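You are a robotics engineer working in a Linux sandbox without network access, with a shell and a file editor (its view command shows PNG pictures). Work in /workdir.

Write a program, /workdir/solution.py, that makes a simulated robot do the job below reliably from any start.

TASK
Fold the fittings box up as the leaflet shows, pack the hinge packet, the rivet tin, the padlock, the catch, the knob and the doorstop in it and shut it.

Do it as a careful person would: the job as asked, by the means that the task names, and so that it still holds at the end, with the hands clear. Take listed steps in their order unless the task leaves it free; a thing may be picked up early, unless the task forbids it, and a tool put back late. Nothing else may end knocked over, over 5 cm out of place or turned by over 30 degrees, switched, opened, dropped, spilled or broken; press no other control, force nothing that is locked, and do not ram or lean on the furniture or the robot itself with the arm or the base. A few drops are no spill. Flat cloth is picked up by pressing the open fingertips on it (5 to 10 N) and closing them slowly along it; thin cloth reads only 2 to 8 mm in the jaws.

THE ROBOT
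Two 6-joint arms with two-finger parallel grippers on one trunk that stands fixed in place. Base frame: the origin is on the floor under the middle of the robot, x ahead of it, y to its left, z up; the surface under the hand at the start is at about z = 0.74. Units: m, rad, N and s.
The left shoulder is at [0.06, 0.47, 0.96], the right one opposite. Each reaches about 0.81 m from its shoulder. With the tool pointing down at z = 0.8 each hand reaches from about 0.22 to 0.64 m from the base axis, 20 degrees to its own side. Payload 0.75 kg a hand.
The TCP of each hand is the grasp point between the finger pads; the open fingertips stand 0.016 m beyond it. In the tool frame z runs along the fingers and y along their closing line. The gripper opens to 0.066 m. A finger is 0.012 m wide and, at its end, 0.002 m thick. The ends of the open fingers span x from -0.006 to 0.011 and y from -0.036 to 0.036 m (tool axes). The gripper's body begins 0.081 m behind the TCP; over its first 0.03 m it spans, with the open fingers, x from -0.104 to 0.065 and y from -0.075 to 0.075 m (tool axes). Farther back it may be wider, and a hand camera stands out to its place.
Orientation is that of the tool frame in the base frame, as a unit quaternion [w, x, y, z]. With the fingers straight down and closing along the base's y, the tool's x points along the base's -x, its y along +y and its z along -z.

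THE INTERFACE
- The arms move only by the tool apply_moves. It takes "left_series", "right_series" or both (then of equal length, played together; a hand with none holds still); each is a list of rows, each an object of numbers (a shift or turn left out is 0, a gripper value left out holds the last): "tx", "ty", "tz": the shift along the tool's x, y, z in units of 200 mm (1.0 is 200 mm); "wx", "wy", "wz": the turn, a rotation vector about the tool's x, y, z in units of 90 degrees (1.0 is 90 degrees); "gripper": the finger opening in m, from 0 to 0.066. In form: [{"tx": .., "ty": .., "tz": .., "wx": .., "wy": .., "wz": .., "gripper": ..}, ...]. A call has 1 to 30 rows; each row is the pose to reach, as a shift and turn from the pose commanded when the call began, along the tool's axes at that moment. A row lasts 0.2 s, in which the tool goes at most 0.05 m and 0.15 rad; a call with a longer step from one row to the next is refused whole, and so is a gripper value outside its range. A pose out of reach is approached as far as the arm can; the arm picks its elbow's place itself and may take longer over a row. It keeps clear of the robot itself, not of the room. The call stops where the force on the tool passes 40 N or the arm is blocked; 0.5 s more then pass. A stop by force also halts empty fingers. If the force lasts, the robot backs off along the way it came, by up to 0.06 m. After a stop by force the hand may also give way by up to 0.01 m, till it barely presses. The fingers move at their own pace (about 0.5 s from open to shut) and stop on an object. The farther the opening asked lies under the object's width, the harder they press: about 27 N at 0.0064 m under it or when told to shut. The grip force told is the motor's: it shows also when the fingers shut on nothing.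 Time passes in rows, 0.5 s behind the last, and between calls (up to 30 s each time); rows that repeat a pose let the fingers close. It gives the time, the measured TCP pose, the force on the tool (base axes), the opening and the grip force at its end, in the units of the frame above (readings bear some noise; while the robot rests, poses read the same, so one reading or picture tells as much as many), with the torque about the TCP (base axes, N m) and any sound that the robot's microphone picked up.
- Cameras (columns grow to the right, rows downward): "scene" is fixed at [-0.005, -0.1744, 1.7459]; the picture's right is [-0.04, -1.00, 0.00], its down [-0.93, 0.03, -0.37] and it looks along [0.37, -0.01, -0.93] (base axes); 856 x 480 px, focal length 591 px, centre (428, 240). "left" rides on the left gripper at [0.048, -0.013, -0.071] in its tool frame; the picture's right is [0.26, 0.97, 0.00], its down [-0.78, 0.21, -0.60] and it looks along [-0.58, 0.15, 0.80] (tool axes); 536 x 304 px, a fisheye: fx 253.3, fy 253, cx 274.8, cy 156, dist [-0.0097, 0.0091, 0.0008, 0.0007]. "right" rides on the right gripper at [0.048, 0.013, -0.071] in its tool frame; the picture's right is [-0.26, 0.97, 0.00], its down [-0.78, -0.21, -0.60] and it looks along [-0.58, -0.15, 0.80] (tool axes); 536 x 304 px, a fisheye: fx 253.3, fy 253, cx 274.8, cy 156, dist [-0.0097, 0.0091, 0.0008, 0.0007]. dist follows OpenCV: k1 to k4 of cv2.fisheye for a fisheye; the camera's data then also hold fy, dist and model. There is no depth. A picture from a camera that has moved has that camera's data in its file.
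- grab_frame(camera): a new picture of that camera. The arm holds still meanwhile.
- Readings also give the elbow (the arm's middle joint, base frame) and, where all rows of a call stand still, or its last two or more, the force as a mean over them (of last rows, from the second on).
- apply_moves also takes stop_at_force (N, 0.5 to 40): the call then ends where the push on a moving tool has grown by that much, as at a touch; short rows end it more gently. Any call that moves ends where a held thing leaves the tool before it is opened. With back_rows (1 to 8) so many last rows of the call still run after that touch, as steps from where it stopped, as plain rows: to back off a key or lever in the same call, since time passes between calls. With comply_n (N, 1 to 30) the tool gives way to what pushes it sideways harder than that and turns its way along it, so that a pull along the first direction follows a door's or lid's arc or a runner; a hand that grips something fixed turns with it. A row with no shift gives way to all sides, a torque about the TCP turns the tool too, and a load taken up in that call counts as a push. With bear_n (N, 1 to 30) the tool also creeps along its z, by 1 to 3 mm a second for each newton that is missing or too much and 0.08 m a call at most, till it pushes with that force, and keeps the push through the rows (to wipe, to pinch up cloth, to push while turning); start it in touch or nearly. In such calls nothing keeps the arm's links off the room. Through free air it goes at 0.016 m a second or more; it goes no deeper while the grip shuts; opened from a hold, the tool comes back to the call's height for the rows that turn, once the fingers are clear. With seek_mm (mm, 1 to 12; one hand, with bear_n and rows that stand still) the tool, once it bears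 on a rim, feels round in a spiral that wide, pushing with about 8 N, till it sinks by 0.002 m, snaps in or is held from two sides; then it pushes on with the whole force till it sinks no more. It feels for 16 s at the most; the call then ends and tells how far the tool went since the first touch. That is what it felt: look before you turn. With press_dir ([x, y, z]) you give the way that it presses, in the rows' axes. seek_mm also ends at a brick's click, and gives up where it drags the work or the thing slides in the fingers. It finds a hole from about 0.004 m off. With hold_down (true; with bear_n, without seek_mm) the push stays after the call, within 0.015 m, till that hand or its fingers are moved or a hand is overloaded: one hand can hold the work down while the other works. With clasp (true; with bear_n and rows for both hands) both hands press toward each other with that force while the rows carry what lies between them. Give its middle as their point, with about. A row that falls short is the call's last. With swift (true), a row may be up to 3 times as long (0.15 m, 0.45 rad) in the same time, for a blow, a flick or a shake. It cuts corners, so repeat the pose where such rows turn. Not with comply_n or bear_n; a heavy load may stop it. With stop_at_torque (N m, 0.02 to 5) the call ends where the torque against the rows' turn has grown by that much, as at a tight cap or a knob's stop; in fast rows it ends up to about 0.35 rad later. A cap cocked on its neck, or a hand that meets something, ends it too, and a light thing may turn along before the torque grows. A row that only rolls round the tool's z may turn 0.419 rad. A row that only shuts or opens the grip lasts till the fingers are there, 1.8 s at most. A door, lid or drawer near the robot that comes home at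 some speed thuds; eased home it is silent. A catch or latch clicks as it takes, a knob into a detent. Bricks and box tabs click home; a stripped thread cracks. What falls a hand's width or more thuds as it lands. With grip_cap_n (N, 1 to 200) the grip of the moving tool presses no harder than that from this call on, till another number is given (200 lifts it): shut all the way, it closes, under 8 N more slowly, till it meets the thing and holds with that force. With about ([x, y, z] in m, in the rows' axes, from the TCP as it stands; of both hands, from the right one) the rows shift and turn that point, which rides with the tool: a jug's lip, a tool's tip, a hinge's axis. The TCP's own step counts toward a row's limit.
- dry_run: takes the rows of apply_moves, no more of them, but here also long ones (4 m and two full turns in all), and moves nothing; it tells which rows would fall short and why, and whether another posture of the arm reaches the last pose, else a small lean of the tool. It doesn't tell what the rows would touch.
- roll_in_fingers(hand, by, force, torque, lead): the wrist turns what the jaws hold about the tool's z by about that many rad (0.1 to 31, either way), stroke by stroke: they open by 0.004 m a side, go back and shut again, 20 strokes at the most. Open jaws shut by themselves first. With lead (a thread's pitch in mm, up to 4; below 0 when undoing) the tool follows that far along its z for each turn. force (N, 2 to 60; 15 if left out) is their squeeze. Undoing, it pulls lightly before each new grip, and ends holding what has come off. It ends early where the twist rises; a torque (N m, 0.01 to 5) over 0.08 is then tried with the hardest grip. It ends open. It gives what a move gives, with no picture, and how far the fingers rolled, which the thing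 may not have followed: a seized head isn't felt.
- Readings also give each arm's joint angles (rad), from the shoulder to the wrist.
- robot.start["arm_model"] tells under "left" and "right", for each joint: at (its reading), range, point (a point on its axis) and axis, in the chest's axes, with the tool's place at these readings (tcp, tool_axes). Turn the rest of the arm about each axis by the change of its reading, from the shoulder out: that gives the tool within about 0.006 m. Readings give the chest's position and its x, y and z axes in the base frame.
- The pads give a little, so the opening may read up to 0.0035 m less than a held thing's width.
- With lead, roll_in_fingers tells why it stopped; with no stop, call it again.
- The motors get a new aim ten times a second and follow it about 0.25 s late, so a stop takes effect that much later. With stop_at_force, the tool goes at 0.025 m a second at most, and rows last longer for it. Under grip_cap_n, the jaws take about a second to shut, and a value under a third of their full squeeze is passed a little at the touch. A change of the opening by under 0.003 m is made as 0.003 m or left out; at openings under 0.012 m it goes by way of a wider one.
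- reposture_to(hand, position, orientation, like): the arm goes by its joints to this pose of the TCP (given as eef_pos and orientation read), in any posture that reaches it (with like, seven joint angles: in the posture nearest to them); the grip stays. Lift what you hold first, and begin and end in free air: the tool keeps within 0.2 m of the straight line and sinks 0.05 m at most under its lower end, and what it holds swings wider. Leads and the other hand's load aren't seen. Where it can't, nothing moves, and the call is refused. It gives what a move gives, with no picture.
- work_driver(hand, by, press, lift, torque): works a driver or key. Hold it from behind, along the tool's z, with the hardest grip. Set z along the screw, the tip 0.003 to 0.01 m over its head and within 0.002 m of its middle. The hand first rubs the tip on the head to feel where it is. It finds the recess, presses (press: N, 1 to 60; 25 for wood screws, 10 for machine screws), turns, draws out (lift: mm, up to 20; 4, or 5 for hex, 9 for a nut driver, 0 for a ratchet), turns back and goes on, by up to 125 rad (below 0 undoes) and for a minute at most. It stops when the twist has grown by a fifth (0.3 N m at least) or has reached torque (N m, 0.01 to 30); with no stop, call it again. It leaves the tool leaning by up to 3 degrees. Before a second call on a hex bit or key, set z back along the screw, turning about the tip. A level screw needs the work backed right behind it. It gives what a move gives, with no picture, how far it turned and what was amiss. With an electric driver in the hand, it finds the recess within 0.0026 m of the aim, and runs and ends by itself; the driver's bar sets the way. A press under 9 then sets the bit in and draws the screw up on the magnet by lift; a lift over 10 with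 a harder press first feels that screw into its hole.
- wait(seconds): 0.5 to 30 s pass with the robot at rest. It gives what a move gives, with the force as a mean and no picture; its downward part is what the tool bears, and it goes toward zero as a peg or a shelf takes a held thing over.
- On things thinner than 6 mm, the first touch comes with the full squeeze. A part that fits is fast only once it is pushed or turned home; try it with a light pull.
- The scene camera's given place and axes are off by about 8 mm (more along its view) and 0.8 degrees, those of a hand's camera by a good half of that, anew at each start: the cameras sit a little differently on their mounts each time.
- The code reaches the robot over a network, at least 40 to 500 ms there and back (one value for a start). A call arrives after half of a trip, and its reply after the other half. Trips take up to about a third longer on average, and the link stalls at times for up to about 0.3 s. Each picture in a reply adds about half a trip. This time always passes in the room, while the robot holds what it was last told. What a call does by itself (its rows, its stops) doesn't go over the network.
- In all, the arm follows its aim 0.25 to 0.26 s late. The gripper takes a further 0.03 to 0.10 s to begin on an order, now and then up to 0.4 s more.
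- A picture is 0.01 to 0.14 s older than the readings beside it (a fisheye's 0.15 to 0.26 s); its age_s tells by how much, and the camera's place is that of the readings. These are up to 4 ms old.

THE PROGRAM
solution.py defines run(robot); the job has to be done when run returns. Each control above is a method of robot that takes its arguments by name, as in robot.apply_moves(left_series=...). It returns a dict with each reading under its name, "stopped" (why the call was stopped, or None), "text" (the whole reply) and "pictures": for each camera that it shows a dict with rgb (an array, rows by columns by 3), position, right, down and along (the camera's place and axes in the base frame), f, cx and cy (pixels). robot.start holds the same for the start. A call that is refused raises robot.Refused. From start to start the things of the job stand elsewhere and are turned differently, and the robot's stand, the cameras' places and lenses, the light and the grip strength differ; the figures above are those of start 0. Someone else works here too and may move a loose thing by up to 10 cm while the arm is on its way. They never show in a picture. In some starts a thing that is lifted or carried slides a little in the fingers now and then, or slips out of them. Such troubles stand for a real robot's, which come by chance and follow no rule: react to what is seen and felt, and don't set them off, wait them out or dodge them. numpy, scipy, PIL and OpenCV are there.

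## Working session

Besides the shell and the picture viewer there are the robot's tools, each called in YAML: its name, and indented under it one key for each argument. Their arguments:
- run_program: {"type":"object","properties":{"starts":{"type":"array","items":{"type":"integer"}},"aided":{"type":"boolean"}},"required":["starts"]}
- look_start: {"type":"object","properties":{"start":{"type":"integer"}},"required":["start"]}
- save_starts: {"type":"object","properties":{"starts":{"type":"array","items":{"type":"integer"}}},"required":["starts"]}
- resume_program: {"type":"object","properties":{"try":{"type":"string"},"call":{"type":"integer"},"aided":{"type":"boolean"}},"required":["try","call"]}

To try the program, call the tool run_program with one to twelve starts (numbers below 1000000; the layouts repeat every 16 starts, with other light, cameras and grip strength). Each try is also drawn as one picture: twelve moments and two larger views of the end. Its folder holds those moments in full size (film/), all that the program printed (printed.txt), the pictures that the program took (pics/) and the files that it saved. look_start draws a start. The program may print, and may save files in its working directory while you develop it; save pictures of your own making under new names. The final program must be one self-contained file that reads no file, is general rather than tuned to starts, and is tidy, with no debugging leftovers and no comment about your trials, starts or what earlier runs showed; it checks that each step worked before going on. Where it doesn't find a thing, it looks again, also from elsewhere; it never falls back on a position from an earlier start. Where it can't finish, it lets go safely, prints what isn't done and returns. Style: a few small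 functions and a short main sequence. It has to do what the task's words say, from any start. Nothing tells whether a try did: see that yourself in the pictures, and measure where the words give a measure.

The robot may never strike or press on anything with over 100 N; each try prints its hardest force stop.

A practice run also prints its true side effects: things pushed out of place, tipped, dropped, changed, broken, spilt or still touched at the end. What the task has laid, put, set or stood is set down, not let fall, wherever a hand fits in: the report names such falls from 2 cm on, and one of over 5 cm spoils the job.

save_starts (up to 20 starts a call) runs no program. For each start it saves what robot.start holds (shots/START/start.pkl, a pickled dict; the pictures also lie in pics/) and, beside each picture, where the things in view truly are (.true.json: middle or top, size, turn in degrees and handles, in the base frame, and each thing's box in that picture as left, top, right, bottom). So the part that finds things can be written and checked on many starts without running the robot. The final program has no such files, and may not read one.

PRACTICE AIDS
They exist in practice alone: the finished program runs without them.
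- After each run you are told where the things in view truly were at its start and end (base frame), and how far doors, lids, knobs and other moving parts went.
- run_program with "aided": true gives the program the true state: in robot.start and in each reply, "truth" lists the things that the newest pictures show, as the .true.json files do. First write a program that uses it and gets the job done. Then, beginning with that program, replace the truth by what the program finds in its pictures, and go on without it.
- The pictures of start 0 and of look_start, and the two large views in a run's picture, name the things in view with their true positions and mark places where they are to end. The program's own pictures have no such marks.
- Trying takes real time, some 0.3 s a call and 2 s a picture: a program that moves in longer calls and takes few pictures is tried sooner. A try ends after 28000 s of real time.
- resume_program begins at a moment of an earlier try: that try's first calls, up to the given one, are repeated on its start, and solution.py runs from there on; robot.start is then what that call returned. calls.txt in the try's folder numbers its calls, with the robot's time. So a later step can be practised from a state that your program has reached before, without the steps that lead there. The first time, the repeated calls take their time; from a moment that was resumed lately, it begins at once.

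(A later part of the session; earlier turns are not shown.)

run_program:
  starts: [3,12,25]
  aided: true

```text
start 3: the program ran to its end; ended at 171 s after 111 calls; force stops 0; side effects: none; picture: runs/010_start3/film.png
truly, at the start (base frame, m): fittings box middle [0.431, 0.046, 0.741], turned 175.0 degrees; hinge packet middle [0.342, -0.304, 0.75], turned -164.0 degrees; fittings box inside top [0.431, 0.045, 0.743], turned 175.0 degrees; rivet tin middle [0.45, -0.361, 0.75], turned 37.0 degrees; padlock middle [0.686, -0.288, 0.748], turned 63.0 degrees; catch middle [0.304, 0.286, 0.748], turned -53.0 degrees; knob middle [0.542, 0.375, 0.752], turned 35.0 degrees; doorstop middle [0.468, 0.294, 0.751], turned -63.0 degrees; fittings box right front ear middle [0.318, 0.157, 0.741], turned to -0.0 degrees (shut 90.0, open 0.0); fittings box inner wall middle [0.445, 0.203, 0.741], turned to -0.0 degrees (shut 90.0, open 0.0); fittings box wall top middle [0.442, 0.174, 0.741], turned to -0.0 degrees (shut 90.0, open 0.0); fittings box front wall middle [0.44, 0.146, 0.741], turned to -0.0 degrees (shut 90.0, open 0.0); fittings box right lid wing middle [0.302, -0.14, 0.741], turned to 0.0 degrees (shut 90.0, open 0.0); fittings box lid middle [0.413, -0.147, 0.741], turned to 0.0 degrees (shut 90.0, open 0.0); fittings box right back ear middle [0.3, -0.041, 0.741], turned to 0.0 degrees (shut 90.0, open 0.0); fittings box right side middle [0.309, 0.058, 0.741], turned to 0.0 degrees (shut 90.0, open 0.0)
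truly, at the end (base frame, m): fittings box middle [0.436, 0.05, 0.742], turned 175.0 degrees; hinge packet middle [0.342, -0.304, 0.75], turned -164.0 degrees; fittings box inside top [0.436, 0.048, 0.743], turned 175.0 degrees; rivet tin middle [0.45, -0.361, 0.75], turned 37.0 degrees; padlock middle [0.686, -0.288, 0.748], turned 63.0 degrees; catch middle [0.304, 0.286, 0.748], turned -53.0 degrees; knob middle [0.542, 0.375, 0.752], turned 35.0 degrees; doorstop middle [0.468, 0.294, 0.751], turned -63.0 degrees; blue hose tail middle [0.363, 0.475, 0.773], turned -90.0 degrees; red hose tail middle [0.439, 0.475, 0.773], turned -90.0 degrees; fittings box lid flap middle [0.41, -0.233, 0.742], turned to -0.0 degrees (shut 90.0, open 0.0); fittings box inner wall middle [0.451, 0.206, 0.742], turned to -0.0 degrees (shut 90.0, open 0.0); fittings box right front ear middle [0.324, 0.161, 0.742], turned to 0.0 degrees (shut 90.0, open 0.0); fittings box wall top middle [0.448, 0.178, 0.742], turned to 0.1 degrees (shut 90.0, open 0.0); fittings box right lid wing middle [0.307, -0.137, 0.742], turned to 0.0 degrees (shut 90.0, open 0.0); fittings box lid middle [0.418, -0.144, 0.742], turned to 0.0 degrees (shut 90.0, open 0.0)
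truly, parts that move: fittings box right front ear turns from 90 (shut) to 0 (open) degrees: -0 at the start, -0 to -0 on the way, 0 at the end; fittings box inner wall turns from 90 (shut) to 0 (open) degrees: -0 at the start, -0 to -0 on the way, -0 at the end; fittings box wall top turns from 90 (shut) to 0 (open) degrees: -0 at the start, -0 to 0.1 on the way, 0.1 at the end; fittings box front wall turns from 90 (shut) to 0 (open) degrees: -0 at the start, -0 to -0 on the way, -0 at the end; fittings box right lid wing turns from 90 (shut) to 0 (open) degrees: 0 at the start, 0 to 0 on the way, 0 at the end; fittings box lid turns from 90 (shut) to 0 (open) degrees: 0 at the start, 0 to 0.1 on the way, 0 at the end; fittings box right back ear turns from 90 (shut) to 0 (open) degrees: 0 at the start, 0 to 0 on the way, 0 at the end; fittings box right side turns from 90 (shut) to 0 (open) degrees: 0 at the start, 0 to 0 on the way, 0 at the end

start 12: the program ran to its end; ended at 164 s after 115 calls; force stops 0; side effects: none; picture: runs/010_start12/film.png
truly, at the start (base frame, m): fittings box middle [0.399, 0.006, 0.741], turned 169.0 degrees; hinge packet middle [0.448, -0.398, 0.75], turned -76.0 degrees; fittings box inside top [0.399, 0.005, 0.743], turned 169.0 degrees; rivet tin middle [0.715, -0.375, 0.75], turned -101.0 degrees; padlock middle [0.585, -0.269, 0.748], turned 14.0 degrees; catch middle [0.366, 0.314, 0.748], turned 40.0 degrees; knob middle [0.444, 0.296, 0.752], turned -21.0 degrees; doorstop middle [0.301, 0.262, 0.751], turned 74.0 degrees; die spring middle [0.326, -0.882, 0.762], turned -90.0 degrees; die spring middle [0.406, -0.882, 0.762], turned -90.0 degrees; fittings box right front ear middle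 [0.298, 0.127, 0.741], turned to -0.0 degrees (shut 90.0, open 0.0); fittings box right side middle [0.279, 0.029, 0.741], turned to 0.0 degrees (shut 90.0, open 0.0); fittings box front wall middle [0.418, 0.105, 0.741], turned to -0.0 degrees (shut 90.0, open 0.0); fittings box wall top middle [0.423, 0.133, 0.741], turned to -0.0 degrees (shut 90.0, open 0.0); fittings box right back ear middle [0.261, -0.069, 0.741], turned to 0.0 degrees (shut 90.0, open 0.0); fittings box inner wall middle [0.428, 0.161, 0.741], turned to -0.0 degrees (shut 90.0, open 0.0)
truly, at the end (base frame, m): fittings box middle [0.404, 0.005, 0.742], turned 169.0 degrees; hinge packet middle [0.448, -0.398, 0.75], turned -76.0 degrees; fittings box inside top [0.404, 0.003, 0.743], turned 169.0 degrees; rivet tin middle [0.715, -0.375, 0.75], turned -101.0 degrees; padlock middle [0.585, -0.269, 0.748], turned 14.0 degrees; catch middle [0.366, 0.314, 0.748], turned 40.0 degrees; knob middle [0.444, 0.296, 0.752], turned -21.0 degrees; doorstop middle [0.301, 0.262, 0.751], turned 74.0 degrees; blue hose tail middle [0.363, 0.425, 0.773], turned -90.0 degrees; red hose tail middle [0.439, 0.425, 0.773], turned -90.0 degrees; fittings box lid flap middle [0.349, -0.274, 0.742], turned to -0.0 degrees (shut 90.0, open 0.0); electrode cap middle [0.351, 0.645, 0.752], turned -90.0 degrees; fittings box lid middle [0.367, -0.186, 0.742], turned to 0.0 degrees (shut 90.0, open 0.0); fittings box left lid wing middle [0.475, -0.21, 0.742], turned to 0.0 degrees (shut 90.0, open 0.0); fittings box right lid wing middle [0.257, -0.167, 0.742], turned to 0.0 degrees (shut 90.0, open 0.0); fittings box inner wall middle [0.434, 0.159, 0.742], turned to 0.0 degrees (shut 90.0, open 0.0)
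truly, parts that move: fittings box right front ear turns from 90 (shut) to 0 (open) degrees: -0 at the start, -0 to -0 on the way, 0 at the end; fittings box right side turns from 90 (shut) to 0 (open) degrees: 0 at the start, 0 to 0 on the way, 0 at the end; fittings box front wall turns from 90 (shut) to 0 (open) degrees: -0 at the start, -0 to -0 on the way, -0 at the end; fittings box wall top turns from 90 (shut) to 0 (open) degrees: -0 at the start, -0 to 0.1 on the way, 0.1 at the end; fittings box right back ear turns from 90 (shut) to 0 (open) degrees: 0 at the start, 0 to 0 on the way, 0 at the end; fittings box inner wall turns from 90 (shut) to 0 (open) degrees: -0 at the start, -0 to -0 on the way, 0 at the end; fittings box lid flap turns from 90 (shut) to 0 (open) degrees: 0 at the start, 0 to 0 on the way, -0 at the end; fittings box lid turns from 90 (shut) to 0 (open) degrees: -0 at the start, -0 to -0 on the way, 0 at the end

start 25: the program ran to its end; ended at 194 s after 117 calls; force stops 0; side effects: none; picture: runs/010_start25/film.png
truly, at the start (base frame, m): fittings box middle [0.443, -0.047, 0.741], turned -176.0 degrees; hinge packet middle [0.328, -0.502, 0.75], turned -64.0 degrees; fittings box inside top [0.443, -0.049, 0.743], turned -176.0 degrees; rivet tin middle [0.313, -0.386, 0.75], turned 135.0 degrees; padlock middle [0.49, -0.45, 0.748], turned -85.0 degrees; catch middle [0.425, 0.192, 0.748], turned 7.0 degrees; knob middle [0.314, 0.233, 0.752], turned -50.0 degrees; doorstop middle [0.648, 0.127, 0.751], turned 109.0 degrees; fittings box right front ear middle [0.314, 0.045, 0.741], turned to -0.0 degrees (shut 90.0, open 0.0); fittings box lid flap middle [0.461, -0.33, 0.741], turned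 to 0.0 degrees (shut 90.0, open 0.0); fittings box right lid wing middle [0.344, -0.251, 0.741], turned to 0.0 degrees (shut 90.0, open 0.0); fittings box lid middle [0.455, -0.241, 0.741], turned to 0.0 degrees (shut 90.0, open 0.0); fittings box right side middle [0.321, -0.055, 0.741], turned to 0.0 degrees (shut 90.0, open 0.0); fittings box wall top middle [0.434, 0.082, 0.741], turned to -0.0 degrees (shut 90.0, open 0.0); fittings box front wall middle [0.436, 0.053, 0.741], turned to -0.0 degrees (shut 90.0, open 0.0); fittings box inner wall middle [0.432, 0.11, 0.741], turned to -0.0 degrees (shut 90.0, open 0.0)
truly, at the end (base frame, m): fittings box middle [0.446, -0.049, 0.742], turned -177.0 degrees; hinge packet middle [0.328, -0.502, 0.75], turned -64.0 degrees; fittings box inside top [0.447, -0.05, 0.743], turned -177.0 degrees; rivet tin middle [0.313, -0.386, 0.75], turned 135.0 degrees; padlock middle [0.49, -0.45, 0.748], turned -85.0 degrees; catch middle [0.425, 0.192, 0.748], turned 7.0 degrees; knob middle [0.314, 0.233, 0.752], turned -50.0 degrees; doorstop middle [0.648, 0.127, 0.751], turned 109.0 degrees; blue hose tail middle [0.363, 0.325, 0.773], turned -90.0 degrees; red hose tail middle [0.439, 0.325, 0.773], turned -90.0 degrees; electrode cap middle [0.351, 0.545, 0.752], turned -90.0 degrees; fittings box lid flap middle [0.464, -0.332, 0.742], turned to -0.0 degrees (shut 90.0, open 0.0); fittings box right lid wing middle [0.347, -0.253, 0.742], turned to 0.0 degrees (shut 90.0, open 0.0); fittings box lid middle [0.458, -0.243, 0.742], turned to 0.0 degrees (shut 90.0, open 0.0); fittings box right back ear middle [0.331, -0.155, 0.742], turned to 0.0 degrees (shut 90.0, open 0.0); fittings box back wall middle [0.453,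 -0.148, 0.742], turned to -0.0 degrees (shut 90.0, open 0.0)
truly, parts that move: fittings box right front ear turns from 90 (shut) to 0 (open) degrees: -0 at the start, -0 to -0 on the way, 0 at the end; fittings box lid flap turns from 90 (shut) to 0 (open) degrees: 0 at the start, 0 to 0 on the way, -0 at the end; fittings box right lid wing turns from 90 (shut) to 0 (open) degrees: 0 at the start, 0 to 0 on the way, 0 at the end; fittings box lid turns from 90 (shut) to 0 (open) degrees: 0 at the start, 0 to 0 on the way, 0 at the end; fittings box right side turns from 90 (shut) to 0 (open) degrees: 0 at the start, 0 to 0 on the way, 0 at the end; fittings box wall top turns from 90 (shut) to 0 (open) degrees: -0 at the start, -0 to 0.1 on the way, 0.1 at the end; fittings box front wall turns from 90 (shut) to 0 (open) degrees: -0 at the start, -0 to -0 on the way, -0 at the end; fittings box inner wall turns from 90 (shut) to 0 (open) degrees: -0 at the start, -0 to -0 on the way, 0 at the end
```

```bash
ls /workdir/runs
```

```text
002_start15
003_start15
004_start15
005_start5
006_start5
007_start5
008_start5
009_start3
010_start12
010_start25
010_start3
```

```bash
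cd /workdir && ls && ls dev runs && wc -l dev/*.py solution.py && cat dev/kin.py dev/ctl.py
```

```text
dev
pics
runs
shots
solution.py
start0
tmp
dev:
__pycache__
ctl.py
kin.py
mos.py
vis.py

runs:
002_start15
003_start15
004_start15
005_start5
006_start5
007_start5
008_start5
009_start3
010_start12
010_start25
010_start3
  122 dev/ctl.py
   44 dev/kin.py
   24 dev/mos.py
  129 dev/vis.py
   22 solution.py
  341 total
import numpy as np, json, time
from scipy.spatial.transform import Rotation as Rot
import cv2
np.set_printoptions(suppress=True,linewidth=200)
def q2R(q): return Rot.from_quat([q[1],q[2],q[3],q[0]]).as_matrix()
def R2q(R):
    q=Rot.from_matrix(R).as_quat(); return [float(q[3]),float(q[0]),float(q[1]),float(q[2])]
def rv(v): return cv2.Rodrigues(np.asarray(v,float))[0]
def logR(R): return Rot.from_matrix(R).as_rotvec()
DOWN=np.diag([-1.,1,-1])
def Rx(a): return rv([np.radians(a),0,0])
def Ry(a): return rv([0,np.radians(a),0])
def Rz(a): return rv([0,0,np.radians(a)])
J=[0,1,3,4,5,6]
def tool(az,tilt,roll=0):
    """fingers lean by tilt toward azimuth az; roll about the fingers"""
    return Rz(az)@Ry(-tilt)@DOWN@Rz(roll)
UPPER,FORE,HAND,BEND=0.30594,0.3,0.1997,0.1974
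LIM=np.array([[-3.054,3.054],[-1.815,1.221],[0.035,3.106],[-3.054,3.054],[-1.832,2.199],[-3.054,3.054]])
def rot(i,a):
    c,s=np.cos(a),np.sin(a); R=np.eye(3); j,k=(i+1)%3,(i+2)%3; R[j,j]=R[k,k]=c; R[k,j]=s; R[j,k]=-s; return R
CT=np.array([[0,0,1.],[0,1,0],[-1,0,0]])
class Kin:
    def __init__(s,name):
        s.M=np.diag([1,-1. if name=='left' else 1,1]); s.S=s.M@np.array([0.06,-0.47,0.96])
    def fk(s,q,full=False):
        Z=rot(2,q[0]); e=Z@rot(1,q[1]+BEND)[:,2]*UPPER; F=Z@rot(1,q[1]+q[2]-np.pi/2); w=e+F[:,0]*FORE
        F4=F@rot(0,q[3]); R=F4@rot(1,q[4])@rot(0,q[5])@CT; p=w+R[:,2]*HAND; M=s.M
        if not full: return s.S+M@p,M@R@M
        ax=np.array([[0,0,1],Z[:,1],Z[:,1],F[:,0],F4[:,1],R[:,2]]); pt=np.array([0*e,0*e,e,w,w,w])
        Jm=np.vstack([M@np.cross(ax,p-pt).T,np.linalg.det(M)*M@ax.T])
        return s.S+M@p,M@R@M,Jm,s.S+pt@M
    def ik(s,p,R,near=None):
        R=s.M@R@s.M; w=s.M@(p-s.S)-R[:,2]*HAND; d=np.linalg.norm(w); err=max(0,d-(UPPER+FORE-0.002)); d-=err
        q1=np.arctan2(w[1],w[0]); a=np.arctan2(np.hypot(w[0],w[1]),w[2])-np.arccos((UPPER**2+d*d-FORE**2)/(2*UPPER*d))
        q2=a-BEND; q3=np.pi-np.arccos((UPPER**2+FORE**2-d*d)/(2*UPPER*FORE))+BEND
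        L=(rot(2,q1)@rot(1,q2+q3-np.pi/2)).T@R@CT.T
        q=np.array([q1,q2,q3,np.arctan2(L[1,0],-L[2,0]),np.arccos(np.clip(L[0,0],-1,1)),np.arctan2(L[0,1],L[0,2])])
        if near is not None:
            alt=q*[1,1,1,1,-1,1]+[0,0,0,np.pi,0,np.pi]; best=[]
            for c in(q,alt):
                c=near+(c-near+np.pi)%(2*np.pi)-np.pi; best.append((np.abs(c-near).sum(),c))
            q=min(best,key=lambda t:t[0])[1]
        return q,err+max(0,(LIM[:,0]-q).max(),(q-LIM[:,1]).max())
from kin import *
import pickle
TIP=np.array([0,0,0.016])
FRIC=np.array([4,12,9,6,5,6])*1e-3
def A(*v): return np.array(v,float)
class Arm:
    def __init__(s,name,start):
        s.name=name; s.kin=Kin(name)
        s.read(start); s.cmd=(s.p.copy(),s.R.copy()); s.qd=s.q.copy(); s.qc=s.q.copy(); s.dir=np.zeros(6); s.bias=np.zeros(6); s.grip=s.width
        s.aim=(s.tip,s.R)
    def read(s,r):
        s.q=np.array(r[s.name+'_joint angles'])[J]; s.p=np.array(r[s.name+'_eef_pos']); s.R=q2R(r[s.name+'_orientation'])
        s.width=r[s.name+'_grip_width']; s.tip=s.p+s.R@TIP; s.F=np.array(r[s.name+'_wrist_force'])
    def sync(s):
        s.cmd=(s.p.copy(),s.R.copy()); s.qd=s.q.copy(); s.aim=(s.tip,s.R)
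    def sag(s,q):
        p,R,Jm,P=s.kin.fk(q,True)
        return -Jm[2]*A(0,0.034,0.021,0,0,0)
    def step(s,tip,R):
        q,e=s.kin.ik(tip-R@TIP,R,s.qd)
        if e>1e-3: print('IK FAIL',s.name,np.round(tip,3),round(e,4),np.round(q,2))
        return s.stepq(q)
    def stepq(s,q):
        s.dir=np.clip(s.dir+(q-s.qd)/0.003,-1,1); s.qd=q
        s.qc=q-s.sag(q)+FRIC*s.dir+s.bias
        return s.kin.fk(s.qc)
class Bot:
    def __init__(s,robot):
        s.r=robot; s.last=robot.start; s.log=[]; s.truth={}; s.n=-1
        s.arm={h:Arm(h,robot.start) for h in('left','right')}; s.L=s.arm['left']; s.R=s.arm['right']; s.take(robot.start,'start')
    def ckpt(s,name,**extra):
        pickle.dump((s.arm,s.n,s.truth,extra),open(f'ck_{name}.pkl','wb')); print(f'CKPT {name} call {s.n}')
    def restore(s,run,name):
        import glob
        s.arm,s.n,tr,extra=pickle.load(open(glob.glob(f'/workdir/runs/{run}*')[0]+f'/ck_{name}.pkl','rb')); s.L=s.arm['left']; s.R=s.arm['right']
        s.truth={**tr,**s.truth}; return extra
    def take(s,r,tag):
        s.n+=1
        if 'time_s' in r:
            s.last=r
            for a in s.arm.values(): a.read(r)
        for t in r.get('truth',[]): s.truth[t['name'].replace('fittings box ','')]=t
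        s.log.append(dict(tag=tag,t=s.last['time_s'],truth=dict(s.truth),**{h:dict(q=a.q,qd=a.qd,qc=a.qc,dir=a.dir,p=a.p,R=a.R,F=a.F,M=s.last[h+'_moment'],w=a.width) for h,a in s.arm.items()}))
        for l in r['text'].split('\n'):
            if not l.startswith(('left_','right_','chest','time_s','left joints','right joints','taken')): print('   !!',l[:300])
        return r
    def rep(s,h,tip,R,like=None):
        a=s.arm[h]; tip=np.array(tip,float); p=tip-R@TIP
        kw={} if like is None else dict(like=[float(x) for x in np.insert(like,2,0)])
        s.take(s.r.reposture_to(hand=h,position=list(map(float,p)),orientation=R2q(R),**kw),'rep')
        a.cmd=(p,R); a.qd=a.q.copy(); a.aim=(tip,R); a.bias=np.zeros(6); a.dir=np.zeros(6)
    def move(s,paths,step=0.025,turn=0.11,hold=0,**kw):
        """paths: {hand:[(tip,R[,grip]),...]} of equal length"""
        n=max(len(p) for p in paths.values()); seq={h:[] for h in paths}
        for k in range(n):
            m=1; seg={}
            for h,path in paths.items():
                a=s.arm[h]; w=path[min(k,len(path)-1)]; p0,R0=a.aim
                seg[h]=(p0,R0,np.array(w[0],float)-p0,logR(R0.T@w[1]))
                m=max(m,int(np.ceil(np.linalg.norm(seg[h][2])/step)),int(np.ceil(np.linalg.norm(seg[h][3])/turn)))
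                a.aim=(np.array(w[0],float),w[1])
                if len(w)>2: a.grip=w[2]
            for h,(p0,R0,d,w) in seg.items():
                for i in range(1,m+1): seq[h].append(s.arm[h].step(p0+d*i/m,R0@rv(w*i/m))+(s.arm[h].grip,))
        for h in seq: seq[h]+=seq[h][-1:]*hold
        return s.play(seq,**kw)
    def movej(s,goals,hold=0):
        Q={}; n=1
        for h,w in goals.items():
            a=s.arm[h]; q,e=a.kin.ik(np.array(w[0])-w[1]@TIP,w[1]); assert e<1e-4,(h,q,e)
            Q[h]=(a.qd,q-a.qd); a.aim=(np.array(w[0],float),w[1])
            if len(w)>2: a.grip=w[2]
            P=[a.kin.fk(a.qd+(q-a.qd)*t) for t in np.linspace(0,1,13)]
            n=max([n]+[int(np.ceil(12*max(np.linalg.norm(x[0]-y[0])/0.03,np.linalg.norm(logR(x[1].T@y[1]))/0.11))) for x,y in zip(P,P[1:])]+[int(np.abs(q-a.qd).max()/0.2)])
        return s.play({h:[s.arm[h].stepq(q0+d*min(1,i/n))+(s.arm[h].grip,) for i in range(1,n+1+hold)] for h,(q0,d) in Q.items()})
    def play(s,seq,tag='move',**kw):
        n=len(next(iter(seq.values())))
        for k in range(0,n,30):
            args={}
            for h,poses in seq.items():
                p0,R0=s.arm[h].cmd; rows=[]
                for p,R,g in poses[k:k+30]:
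                    v=np.r_[R0.T@(p-p0)/0.2,logR(R0.T@R)/(np.pi/2),g]
                    rows.append(dict(zip(('tx','ty','tz','wx','wy','wz','gripper'),map(float,v))))
                args[h+'_series']=rows; s.arm[h].cmd=(p,R)
            r=s.take(s.r.apply_moves(**args,**kw),tag)
            if 'now the measured one' in r['text']:
                for h in seq: s.arm[h].sync()
                if 'stop_at_force' in kw: return r
            if r['stopped'] or 'out of reach' in r['text']: s.save(); raise RuntimeError('stopped')
        return r
    def settle(s,hands,tol=0.001,n=3):
        for i in range(n):
            seq={}
            for h in hands:
                a=s.arm[h]; e=a.qd-a.q
                if np.linalg.norm(a.tip-a.aim[0])<tol: continue
                d=np.where(abs(e)>0.0015,np.sign(e),a.dir)
                a.bias=a.bias+np.where(abs(e)>0.0015,e*np.where(d*a.dir>0.5,1,0.5),0); a.dir=d
                seq[h]=[a.step(*a.aim)+(a.grip,)]
            if not seq: break
            s.play(seq,tag='settle')
    def touch(s,h,d=A(0,0,-1),far=0.02,dz=0.002):
        a=s.arm[h]; 
        for i in range(int(far/dz)):
            s.move({h:[(a.aim[0]+d*dz,a.aim[1])]},step=dz/2+1e-6)
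            lag=(a.aim[0]-a.tip)@d
            if i==0: lag0=lag; F0=-a.F@d
            if lag-lag0>0.0015 and -a.F@d-F0>5: return
    def pic(s,c):
        r=s.take(s.r.grab_frame(camera=c),'pic'); s.log[-1]['cam']=c; return r['pictures'][c]
    def wait(s,t=0.5): return s.take(s.r.wait(seconds=t),'wait')
    def save(s): pickle.dump((s.r.start['arm_model'],s.log),open('log.pkl','wb'))
    def boxframe(s):
        b=s.truth['fittings box']; c=np.array(b['centre']); c[2]=0.74
        return c,Rz(b['yaw']-180)
    def show(s,tag,names=(),hands=('left','right')):
        c,B=s.boxframe(); b=s.truth['fittings box']
        o=f"{tag:10s} t={s.last['time_s']:.0f} box {b['centre'][0]*1000:.0f},{b['centre'][1]*1000:.0f},{b['centre'][2]*1000-741:.0f} {b['yaw']:.0f}/{b['tilt']} |"
        for h in hands:
            a=s.arm[h]; o+=f" {h[0]} {np.round(1000*B.T@(a.tip-c)).astype(int)} e{np.round(1000*B.T@(a.tip-a.aim[0])).astype(int)}"
        print(o,' '.join(f"{''.join(w[0] for w in n.split())}={s.truth[n]['now']:.0f}" for n in names if n in s.truth))
```

```bash
cd /workdir && cat dev/vis.py dev/mos.py solution.py
```

```text
from kin import *
def A(*v): return np.array(v,float)
TH=0.003
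def mirror(half): return half+[(-u,v) for u,v in half[::-1]]
def flip(poly,su,sv): 
    p=[(u*su,v*sv) for u,v in poly]; return p if su*sv>0 else p[::-1]
EAR=[(99.4,70.7),(145.9,70.7),(145.9,110),(136,129.7),(99.4,129.7)]
WING=[(92.3,-131),(92.3,-257),(135.5,-241),(135.5,-178),(121,-152.5),(112,-142.5),(101,-134)]
SIDE=[(96.4,-70.7),(147.8,-70.7),(147.8,70.7),(96.4,70.7)]
SLOT=[(35,65.2),(35,69.7),(71,69.7),(71,65.2)]
# name: parent, hinge point, hinge axis, outline (counter-clockwise)
PANELS={'base':(None,(0,0),(1,0),mirror([(96.4,-74.1),(96.4,74.1)])),
 'front':('base',(0,74.1),(1,0),mirror([(97.7,74.1),(97.7,125.2)])),
 'top':('front',(0,125.2),(1,0),mirror([(93.7,125.2),(93.7,131.9)])),
 'inner':('top',(0,131.9),(1,0),mirror([(93.7,131.9),(90.8,180),(71,180),(69,183),(38,183),(36,180)])),
 'back':('base',(0,-74.1),(-1,0),mirror([(96.3,-125),(96.3,-74.1)])),
 'lid':('back',(0,-125),(-1,0),mirror([(92.3,-263.3),(92.3,-125)])),
 'flap':('lid',(0,-263.3),(-1,0),mirror([(75.7,-306.1),(87.7,-263.3)]))}
for s,n in((1,'far'),(-1,'near')):
    PANELS[n]=('base',(96.4*s,0),(0,-s),flip(SIDE,s,1))
    PANELS[n+'_fear']=(n,(0,70.7),(1,0),flip(EAR,s,1))
    PANELS[n+'_bear']=(n,(0,-70.7),(-1,0),flip(EAR,s,-1))
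    PANELS[n+'_wing']=('lid',(92.3*s,0),(0,-s),flip(WING,s,1))
NAMES=list(PANELS)
TRUE={'front':'front wall','top':'wall top','inner':'inner wall','back':'back wall','lid':'lid','flap':'lid flap','far':'left side','near':'right side','far_fear':'left front ear','near_fear':'right front ear','far_bear':'left back ear','near_bear':'right back ear','far_wing':'left lid wing','near_wing':'right lid wing'}
def inside(poly,pts):
    x,y=pts[:,0,None],pts[:,1,None]; a=poly; b=np.roll(poly,-1,0)
    with np.errstate(divide='ignore',invalid='ignore'):
        return (((a[:,1]>y)!=(b[:,1]>y))&(x<a[:,0]+(y-a[:,1])*(b[:,0]-a[:,0])/(b[:,1]-a[:,1]))).sum(1)%2==1
POLY={n:np.array(p[3],float)/1000 for n,p in PANELS.items()}
def cut_edges(gap=0.004):
    P=[];T=[];I=[];S=[]
    for i,n in enumerate(NAMES):
        loops=[POLY[n]]+([np.array(flip(SLOT,s,1))/1000 for s in(1,-1)] if n=='base' else [])
        for li,poly in enumerate(loops):
            for si,(a,b) in enumerate(zip(poly,np.roll(poly,-1,0))):
                L=np.linalg.norm(b-a); m=int(L/gap)
                if m<2: continue
                t=(b-a)/L; p=a+(b-a)*((np.arange(m)+0.5)/m)[:,None]
                out=p+A(t[1],-t[0])*0.0003
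                free=~np.any([inside(POLY[k],out) for k in NAMES if k!=n],0)
                P+=list(p[free]); T+=[t]*free.sum(); I+=[i]*free.sum(); S+=[(n,li,si)]*free.sum()
    return np.c_[P,np.zeros(len(P))],np.c_[T,np.zeros(len(P))],np.array(I),S
EP,ET,EI,ES=cut_edges()
def frames(ang):
    """each panel's place in the box frame (origin: middle of the base, half way through the card)"""
    F={}
    for n,(par,pt,ax,_) in PANELS.items():
        if par is None: F[n]=(np.eye(3),np.zeros(3)); continue
        R=rv(A(*ax,0)*np.radians(ang.get(n,0))); p=A(*pt,0)/1000; R0,t0=F[par]
        F[n]=(R0@R,t0+R0@(p-R@p))
    return np.array([F[n][0] for n in NAMES]),np.array([F[n][1] for n in NAMES])
class Cam:
    def __init__(s,pic):
        s.pic=pic; s.rgb=pic['rgb']; s.pos=np.array(pic['position'],float)
        u,_,v=np.linalg.svd(np.array([pic['right'],pic['down'],pic['along']],float).T); s.R=u@v
        s.f=A(pic['f'],pic.get('fy',pic['f'])); s.c=A(pic['cx'],pic['cy'])-0.5; s.k=pic.get('dist')
        g=s.rgb.astype(np.float32); s.log=cv2.GaussianBlur(np.log(g[...,0]*0.55+g[...,1]*0.45+12),(0,0),0.7)
        s.ok=np.ones(s.log.shape,np.uint8)
    def px(s,X):
        if s.k is None: return X[...,:2]/np.maximum(X[...,2:],1e-3)*s.f+s.c
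        r=np.linalg.norm(X[...,:2],axis=-1,keepdims=True)+1e-12; t=np.arctan2(r,X[...,2:]); k=s.k; t2=t*t
        return X[...,:2]/r*t*(1+t2*(k[0]+t2*(k[1]+t2*(k[2]+t2*k[3]))))*s.f+s.c
    def ray(s,uv):
        m=(np.asarray(uv,float)-s.c)/s.f
        if s.k is None: d=np.concatenate([m,np.ones_like(m[...,:1])],-1); return d/np.linalg.norm(d,axis=-1,keepdims=True)
        r=np.linalg.norm(m,axis=-1,keepdims=True)+1e-12; t=r.copy(); k=s.k
        for i in range(6): t2=t*t; t=r/(1+t2*(k[0]+t2*(k[1]+t2*(k[2]+t2*k[3]))))
        return np.concatenate([m/r*np.sin(t),np.cos(t)],-1)
    def sample(s,img,uv,mode=cv2.INTER_LINEAR):
        uv=uv.astype(np.float32)
        if uv.ndim==2: return cv2.remap(img,uv[None,:,0],uv[None,:,1],mode)[0]
        return cv2.remap(img,uv[...,0],uv[...,1],mode)
def visible(ang,eye):
    """the cut edges of the faces that the eye (box frame) sees"""
    R,t=frames(ang); e=np.einsum('kji,kj->ki',R,eye-t); side=np.sign(e[:,2])
    loc=EP+np.outer(side[EI],A(0,0,TH/2)); X=np.einsum('nij,nj->ni',R[EI],loc)+t[EI]
    see=np.abs(e[EI,2])>0.12*np.linalg.norm(X-eye,axis=1)
    for k,n in enumerate(NAMES):
        l=(X-t[k])@R[k]; h=side[k]*TH/2; across=(EI!=k)&((l[:,2]-h)*side[k]<-0.0005)&see
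        if across.any():
            l=l[across]; hit=l+(e[k]-l)*((h-l[:,2])/(e[k,2]-l[:,2]))[:,None]
            see[np.flatnonzero(across)[inside(POLY[n],hit)]]=False
    idx=np.flatnonzero(see); return idx,loc[idx]
def place(ang,idx,loc):
    R,t=frames(ang); return np.einsum('nij,nj->ni',R[EI[idx]],loc)+t[EI[idx]]
def profiles(cam,uv,nrm,reach,w=1.0):
    k=np.arange(-reach-2,reach+2.01,0.5); g=uv[:,None]+nrm[:,None]*k[None,:,None]; tan=nrm[:,None,::-1]*A(-1,1)
    v=sum(cam.sample(cam.log,g+tan*d) for d in(-1.2,0,1.2))/3; ok=cam.sample(cam.ok,g,cv2.INTER_NEAREST)>0
    s=(v[:,2:-6]+v[:,3:-5]-v[:,5:-3]-v[:,6:-2])/2
    return k[4:-4],np.where(ok[:,:-8]&ok[:,8:],s,0)
def peaks(k,s):
    a,b,c=s[:,:-2],s[:,1:-1],s[:,2:]
    pk=(b>=a)&(b>c)&(b>0.035)&(a!=0)&(c!=0)
    off=k[1:-1]+0.25*(a-c)/np.minimum(a-2*b+c,-1e-6)
    return np.where(pk,off,0),np.where(pk,np.minimum(b,0.2)/0.2,0)
def anneal(model,x,sig,cam_of,scales):
    """model(x)-> (project(x)->uv, normals); fits x to edges"""
def fit_cam(cam,R,p,ang,scales=(24,16,10,6,4,2.5,1.5,1),prior=(0.02,0.1),free=()):
    """R,p: camera's axes and place in the box frame"""
    R0,p0=R,p; x=np.zeros(6+len(free)); sig=np.r_[[prior[0]]*3,[prior[1]]*3,[15]*len(free)]
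    def state(x): return R0@rv(x[3:6]),p0+x[:3],{**ang,**{n:ang.get(n,0)+d for n,d in zip(free,x[6:])}}
    def proj(x,idx,loc):
        R,p,a=state(x); return cam.px((place(a,idx,loc)-p)@R)
    for sc in scales:
        R,p,a=state(x); idx,loc=visible(a,p); uv=proj(x,idx,loc)
        keep=cam.sample(cam.ok,uv,cv2.INTER_NEAREST)>0; idx,loc,uv=idx[keep],loc[keep],uv[keep]
        d=proj(x,idx,loc+ET[idx]*1e-4)-uv; nrm=d[:,::-1]*A(1,-1); nrm/=np.linalg.norm(nrm,axis=1,keepdims=True)
        out=proj(x,idx,loc+ET[idx][:,[1,0,2]]*A(1,-1,0)*1e-4)-uv; nrm*=np.sign((out*nrm).sum(1))[:,None]
        dens=np.minimum(np.linalg.norm(d,axis=1)*40/3,1)
        Jm=np.stack([((proj(x+np.eye(len(x))[j]*sig[j]*1e-3,idx,loc)-uv)*nrm).sum(1)*1e3 for j in range(len(x))],1)
        off,st=peaks(*profiles(cam,uv,nrm,int(2*sc+2))); dx=np.zeros(len(x))
        for it in range(5):
            r=off-(Jm@dx)[:,None]; w=st**2*np.exp(-0.5*(r/sc)**2); W=w.sum(1); m=(w*off).sum(1)/(W+1e-9)
            wt=W/(W+0.25)*dens/(sc**2*2)
            H=Jm.T@(Jm*wt[:,None])+np.eye(len(x)); dx=np.linalg.solve(H,Jm.T@(wt*m)-x/sig)
        x=x+dx*sig
    res=m-Jm@dx; good=W>0.2
    return state(x)+(dict(idx=idx,loc=loc,uv=uv,nrm=nrm,res=res,good=good,sd=np.sqrt(np.diag(np.linalg.inv(H)))*sig,scale=np.abs((out*nrm).sum(1))/1e-4),)
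def loadpic(f):
    d=json.load(open(f[:-3]+'json')); d['rgb']=cv2.imread(f)[...,::-1].copy(); return d
def dark_mask(cam):
    g=cv2.GaussianBlur(cam.rgb.astype(np.float32),(0,0),1.5); top=np.percentile(g[...,0],85)
    m=(g[...,0]<0.28*top).astype(np.uint8); m=cv2.morphologyEx(m,cv2.MORPH_OPEN,np.ones((9,9),np.uint8))
    cam.ok=1-cv2.dilate(m,np.ones((7,7),np.uint8))
def draw(cam,info,k=2):
    im=cv2.resize(cam.rgb[...,::-1],None,fx=k,fy=k,interpolation=cv2.INTER_CUBIC).copy()
    for p,g in zip(info['uv'],info['good']): cv2.circle(im,tuple(((p+0.5)*k-0.5).round().astype(int).tolist()),1,(0,255,0) if g else(0,0,255),-1)
    return im
import sys,glob,cv2,numpy as np,json
# usage: mos.py run [pattern] [cols] [scale]  -> tmp/a.png ; scene pictures are cropped round the box
run=glob.glob(f'/workdir/runs/{sys.argv[1]}*')[0]
sel=sys.argv[2] if len(sys.argv)>2 else 'all'
cols=int(sys.argv[3]) if len(sys.argv)>3 else 3
sc=float(sys.argv[4]) if len(sys.argv)>4 else 1
fs=[f for f in sorted(glob.glob(run+'/pics/*.png')) if '/000_' not in f]
if sel in('left','right','scene'): fs=[f for f in fs if sel in f]
elif sel!='all': fs=eval('fs['+sel+']') if ':' in sel else [fs[int(i)] for i in sel.split(',')]
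out=[]
for f in fs:
    im=cv2.imread(f); c=json.load(open(f[:-3]+'json'))
    if 'scene' in f:
        P=np.array([0.43,-0.03,0.78])-c['position']; w=P@c['along']
        x,y=c['cx']+c['f']*(P@c['right'])/w,c['cy']+c['f']*(P@c['down'])/w
        k=536/(0.62*c['f']/w); a=np.degrees(np.arctan2(-c['down'][1],-c['right'][1]))
        M=cv2.getRotationMatrix2D((x,y),a,k); M[:,2]+=(268-x,152-y)
        im=cv2.warpAffine(im,M,(536,304),flags=cv2.INTER_CUBIC)
    else: im=cv2.rotate(im,cv2.ROTATE_180)
    im=cv2.resize(im,None,fx=sc,fy=sc,interpolation=cv2.INTER_CUBIC)
    im=(255*(im/255.)**0.8).astype(np.uint8)
    cv2.putText(im,f.split('/')[-1][:-4],(5,18),0,0.6,(0,255,255),2); out.append(im)
while len(out)%cols: out.append(out[0]*0)
cv2.imwrite('/workdir/tmp/a.png',np.vstack([np.hstack(out[i:i+cols]) for i in range(0,len(out),cols)]))
import sys; sys.path.insert(0,'/workdir/dev')
from ctl import *
def run(robot):
    b=Bot(robot); rng=np.random.default_rng(int(robot.start['left_eef_pos'][0]*1e4))
    park={'left':(A(0.33,0.42,0.98),tool(-20,5)),'right':(A(0.33,-0.42,0.98),tool(20,5))}
    for h in park: b.rep(h,*park[h])
    b.pic('scene'); c,B=b.boxframe()
    for h,sg in(('left',1),('right',-1)):
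        a=b.arm[h]; n=0
        b.movej({h:(c+A(-0.04,sg*0.13,0.10),tool(-sg*50,10),0.066)})
        for g in(0.066,0.044,0.022,0):
            b.move({h:[a.aim+(g,)]},hold=3); b.pic(h)
        while n<12:
            tip=c+A(rng.uniform(-0.12,0.1),rng.uniform(-0.15,0.15),rng.uniform(0.05,0.12)); R=tool(-sg*rng.uniform(10,110),rng.uniform(0,50),rng.uniform(-90,90))
            q,e=a.kin.ik(tip-R@TIP,R); look=R@A(-0.58,0,0.8); hit=tip-look*(tip[2]+0.05-0.74)/look[2]
            if e>0 or q[4]<0.3 or q[2]<0.8 or abs(q[3])>1.7 or tip[0]<0.33 or tip[0]>0.53 or look[2]>-0.35 or np.linalg.norm(hit-c)>0.2 or (tip-R[:,2]*0.11)[0]<0.3: continue
            b.movej({h:(tip,R,0.066)},hold=1); b.pic(h); n+=1
        for R in (tool(-sg*60,25,0),tool(-sg*60,25,60)):
            b.movej({h:(c+A(-0.02,sg*0.1,0.07),R,0)}); b.move({h:[(c+A(-0.02,sg*0.1,0.017),R)]}); b.touch(h,far=0.03); b.pic(h); b.log[-1]['touch']=1
            b.move({h:[(c+A(-0.02,sg*0.1,0.07),R)]})
        b.movej({h:park[h]})
    b.save()
```

View /workdir/start0/pics/000_scene.png

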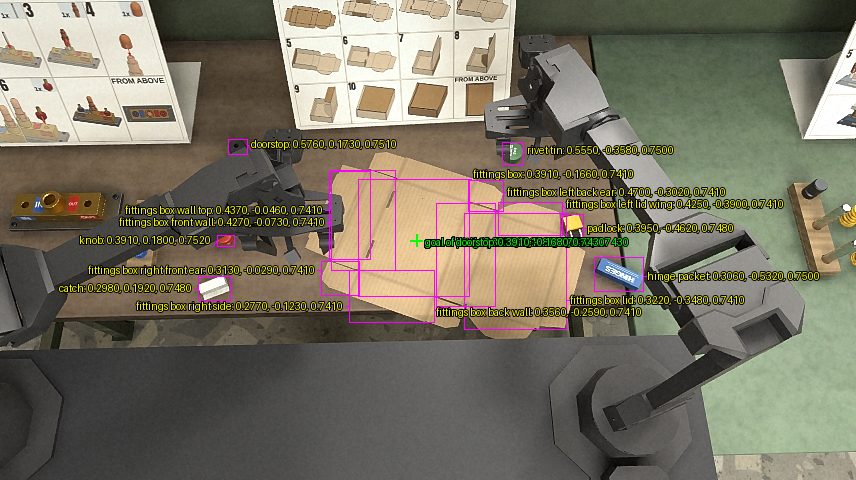

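```bash
cd /workdir && python3 dev/mos.py 010_start3 "0:12" 3 1 && cat shots/3/*scene*.true.json 2>/dev/null | head -c 200; ls shots/3 shots/3/pics; python3 -c "
import json,glob
f=glob.glob('shots/3/**/*scene*.true.json',recursive=True)[0]
for t in json.load(open(f)) if isinstance(json.load(open(f)),list) else json.load(open(f))['things']: print(json.dumps(t)[:420])
"
```

```text
shots/3:
pics
start.pkl

shots/3/pics:
000_left.json
000_left.png
000_left.true.json
000_right.json
000_right.png
000_right.true.json
000_scene.json
000_scene.png
000_scene.true.json
{"name": "fittings box", "centre": [0.431, 0.046, 0.741], "size": [0.193, 0.148, 0.003], "yaw": 175.0, "tilt": 0, "foot_top_z": [0.74, 0.743], "box": [331, 175, 421, 271]}
{"name": "hinge packet", "centre": [0.342, -0.304, 0.75], "size": [0.079, 0.025, 0.02], "yaw": -164.0, "tilt": 0, "foot_top_z": [0.74, 0.76], "box": [500, 166, 530, 187]}
{"name": "fittings box inside", "top": [0.431, 0.045, 0.743], "size": [0.166, 0.111], "yaw": 175.0}
{"name": "rivet tin", "centre": [0.45, -0.361, 0.75], "size": [0.039, 0.039, 0.02], "yaw": 37.0, "tilt": 0, "foot_top_z": [0.74, 0.76]}
{"name": "padlock", "centre": [0.686, -0.288, 0.748], "size": [0.054, 0.034, 0.016], "yaw": 63.0, "tilt": 0, "foot_top_z": [0.74, 0.756], "box": [421, 61, 442, 77]}
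{"name": "catch", "centre": [0.304, 0.286, 0.748], "size": [0.046, 0.028, 0.016], "yaw": -53.0, "tilt": 0, "foot_top_z": [0.74, 0.756], "box": [311, 310, 328, 332]}
{"name": "knob", "centre": [0.542, 0.375, 0.752], "size": [0.03, 0.03, 0.024], "yaw": 35.0, "tilt": 0, "foot_top_z": [0.74, 0.764], "box": [228, 252, 239, 265]}
{"name": "doorstop", "centre": [0.468, 0.294, 0.751], "size": [0.034, 0.034, 0.022], "yaw": -63.0, "tilt": 0, "foot_top_z": [0.74, 0.762]}
{"name": "fittings box right front ear", "centre": [0.318, 0.157, 0.741], "handles": [[0.325, 0.179, 0.741]], "moves": "turns", "axis": [1.0, -0.09, 0.0], "pivot": [0.315, 0.128, 0.741], "now": -0.0, "shut_open": [90.0, 0.0], "box": [347, 272, 378, 297]}
{"name": "fittings box inner wall", "centre": [0.445, 0.203, 0.741], "handles": [[0.447, 0.22, 0.741]], "moves": "turns", "axis": [1.0, -0.09, 0.0], "pivot": [0.443, 0.178, 0.741], "now": -0.0, "shut_open": [90.0, 0.0], "box": [293, 215, 345, 290]}
{"name": "fittings box wall top", "centre": [0.442, 0.174, 0.741], "moves": "turns", "axis": [1.0, -0.09, 0.0], "pivot": [0.442, 0.171, 0.741], "now": -0.0, "shut_open": [90.0, 0.0], "box": [311, 214, 347, 282]}
{"name": "fittings box front wall", "centre": [0.44, 0.146, 0.741], "moves": "turns", "axis": [1.0, -0.09, 0.0], "pivot": [0.437, 0.12, 0.741], "now": -0.0, "shut_open": [90.0, 0.0], "box": [312, 203, 367, 282]}
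{"name": "fittings box right lid wing", "centre": [0.302, -0.14, 0.741], "handles": [[0.285, -0.151, 0.741]], "moves": "turns", "axis": [0.09, 1.0, 0.0], "pivot": [0.321, -0.139, 0.741], "now": 0.0, "shut_open": [90.0, 0.0], "box": [441, 205, 488, 235]}
{"name": "fittings box lid", "centre": [0.413, -0.147, 0.741], "moves": "turns", "axis": [-1.0, 0.09, 0.0], "pivot": [0.419, -0.078, 0.741], "now": 0.0, "shut_open": [90.0, 0.0], "box": [403, 144, 488, 230]}
{"name": "fittings box right back ear", "centre": [0.3, -0.041, 0.741], "handles": [[0.302, -0.064, 0.741]], "moves": "turns", "axis": [-1.0, 0.09, 0.0], "pivot": [0.302, -0.013, 0.741], "now": 0.0, "shut_open": [90.0, 0.0], "box": [421, 232, 449, 260]}
{"name": "fittings box right side", "centre": [0.309, 0.058, 0.741], "moves": "turns", "axis": [0.09, 1.0, 0.0], "pivot": [0.335, 0.055, 0.741], "now": 0.0, "shut_open": [90.0, 0.0], "box": [368, 243, 431, 289]}
```

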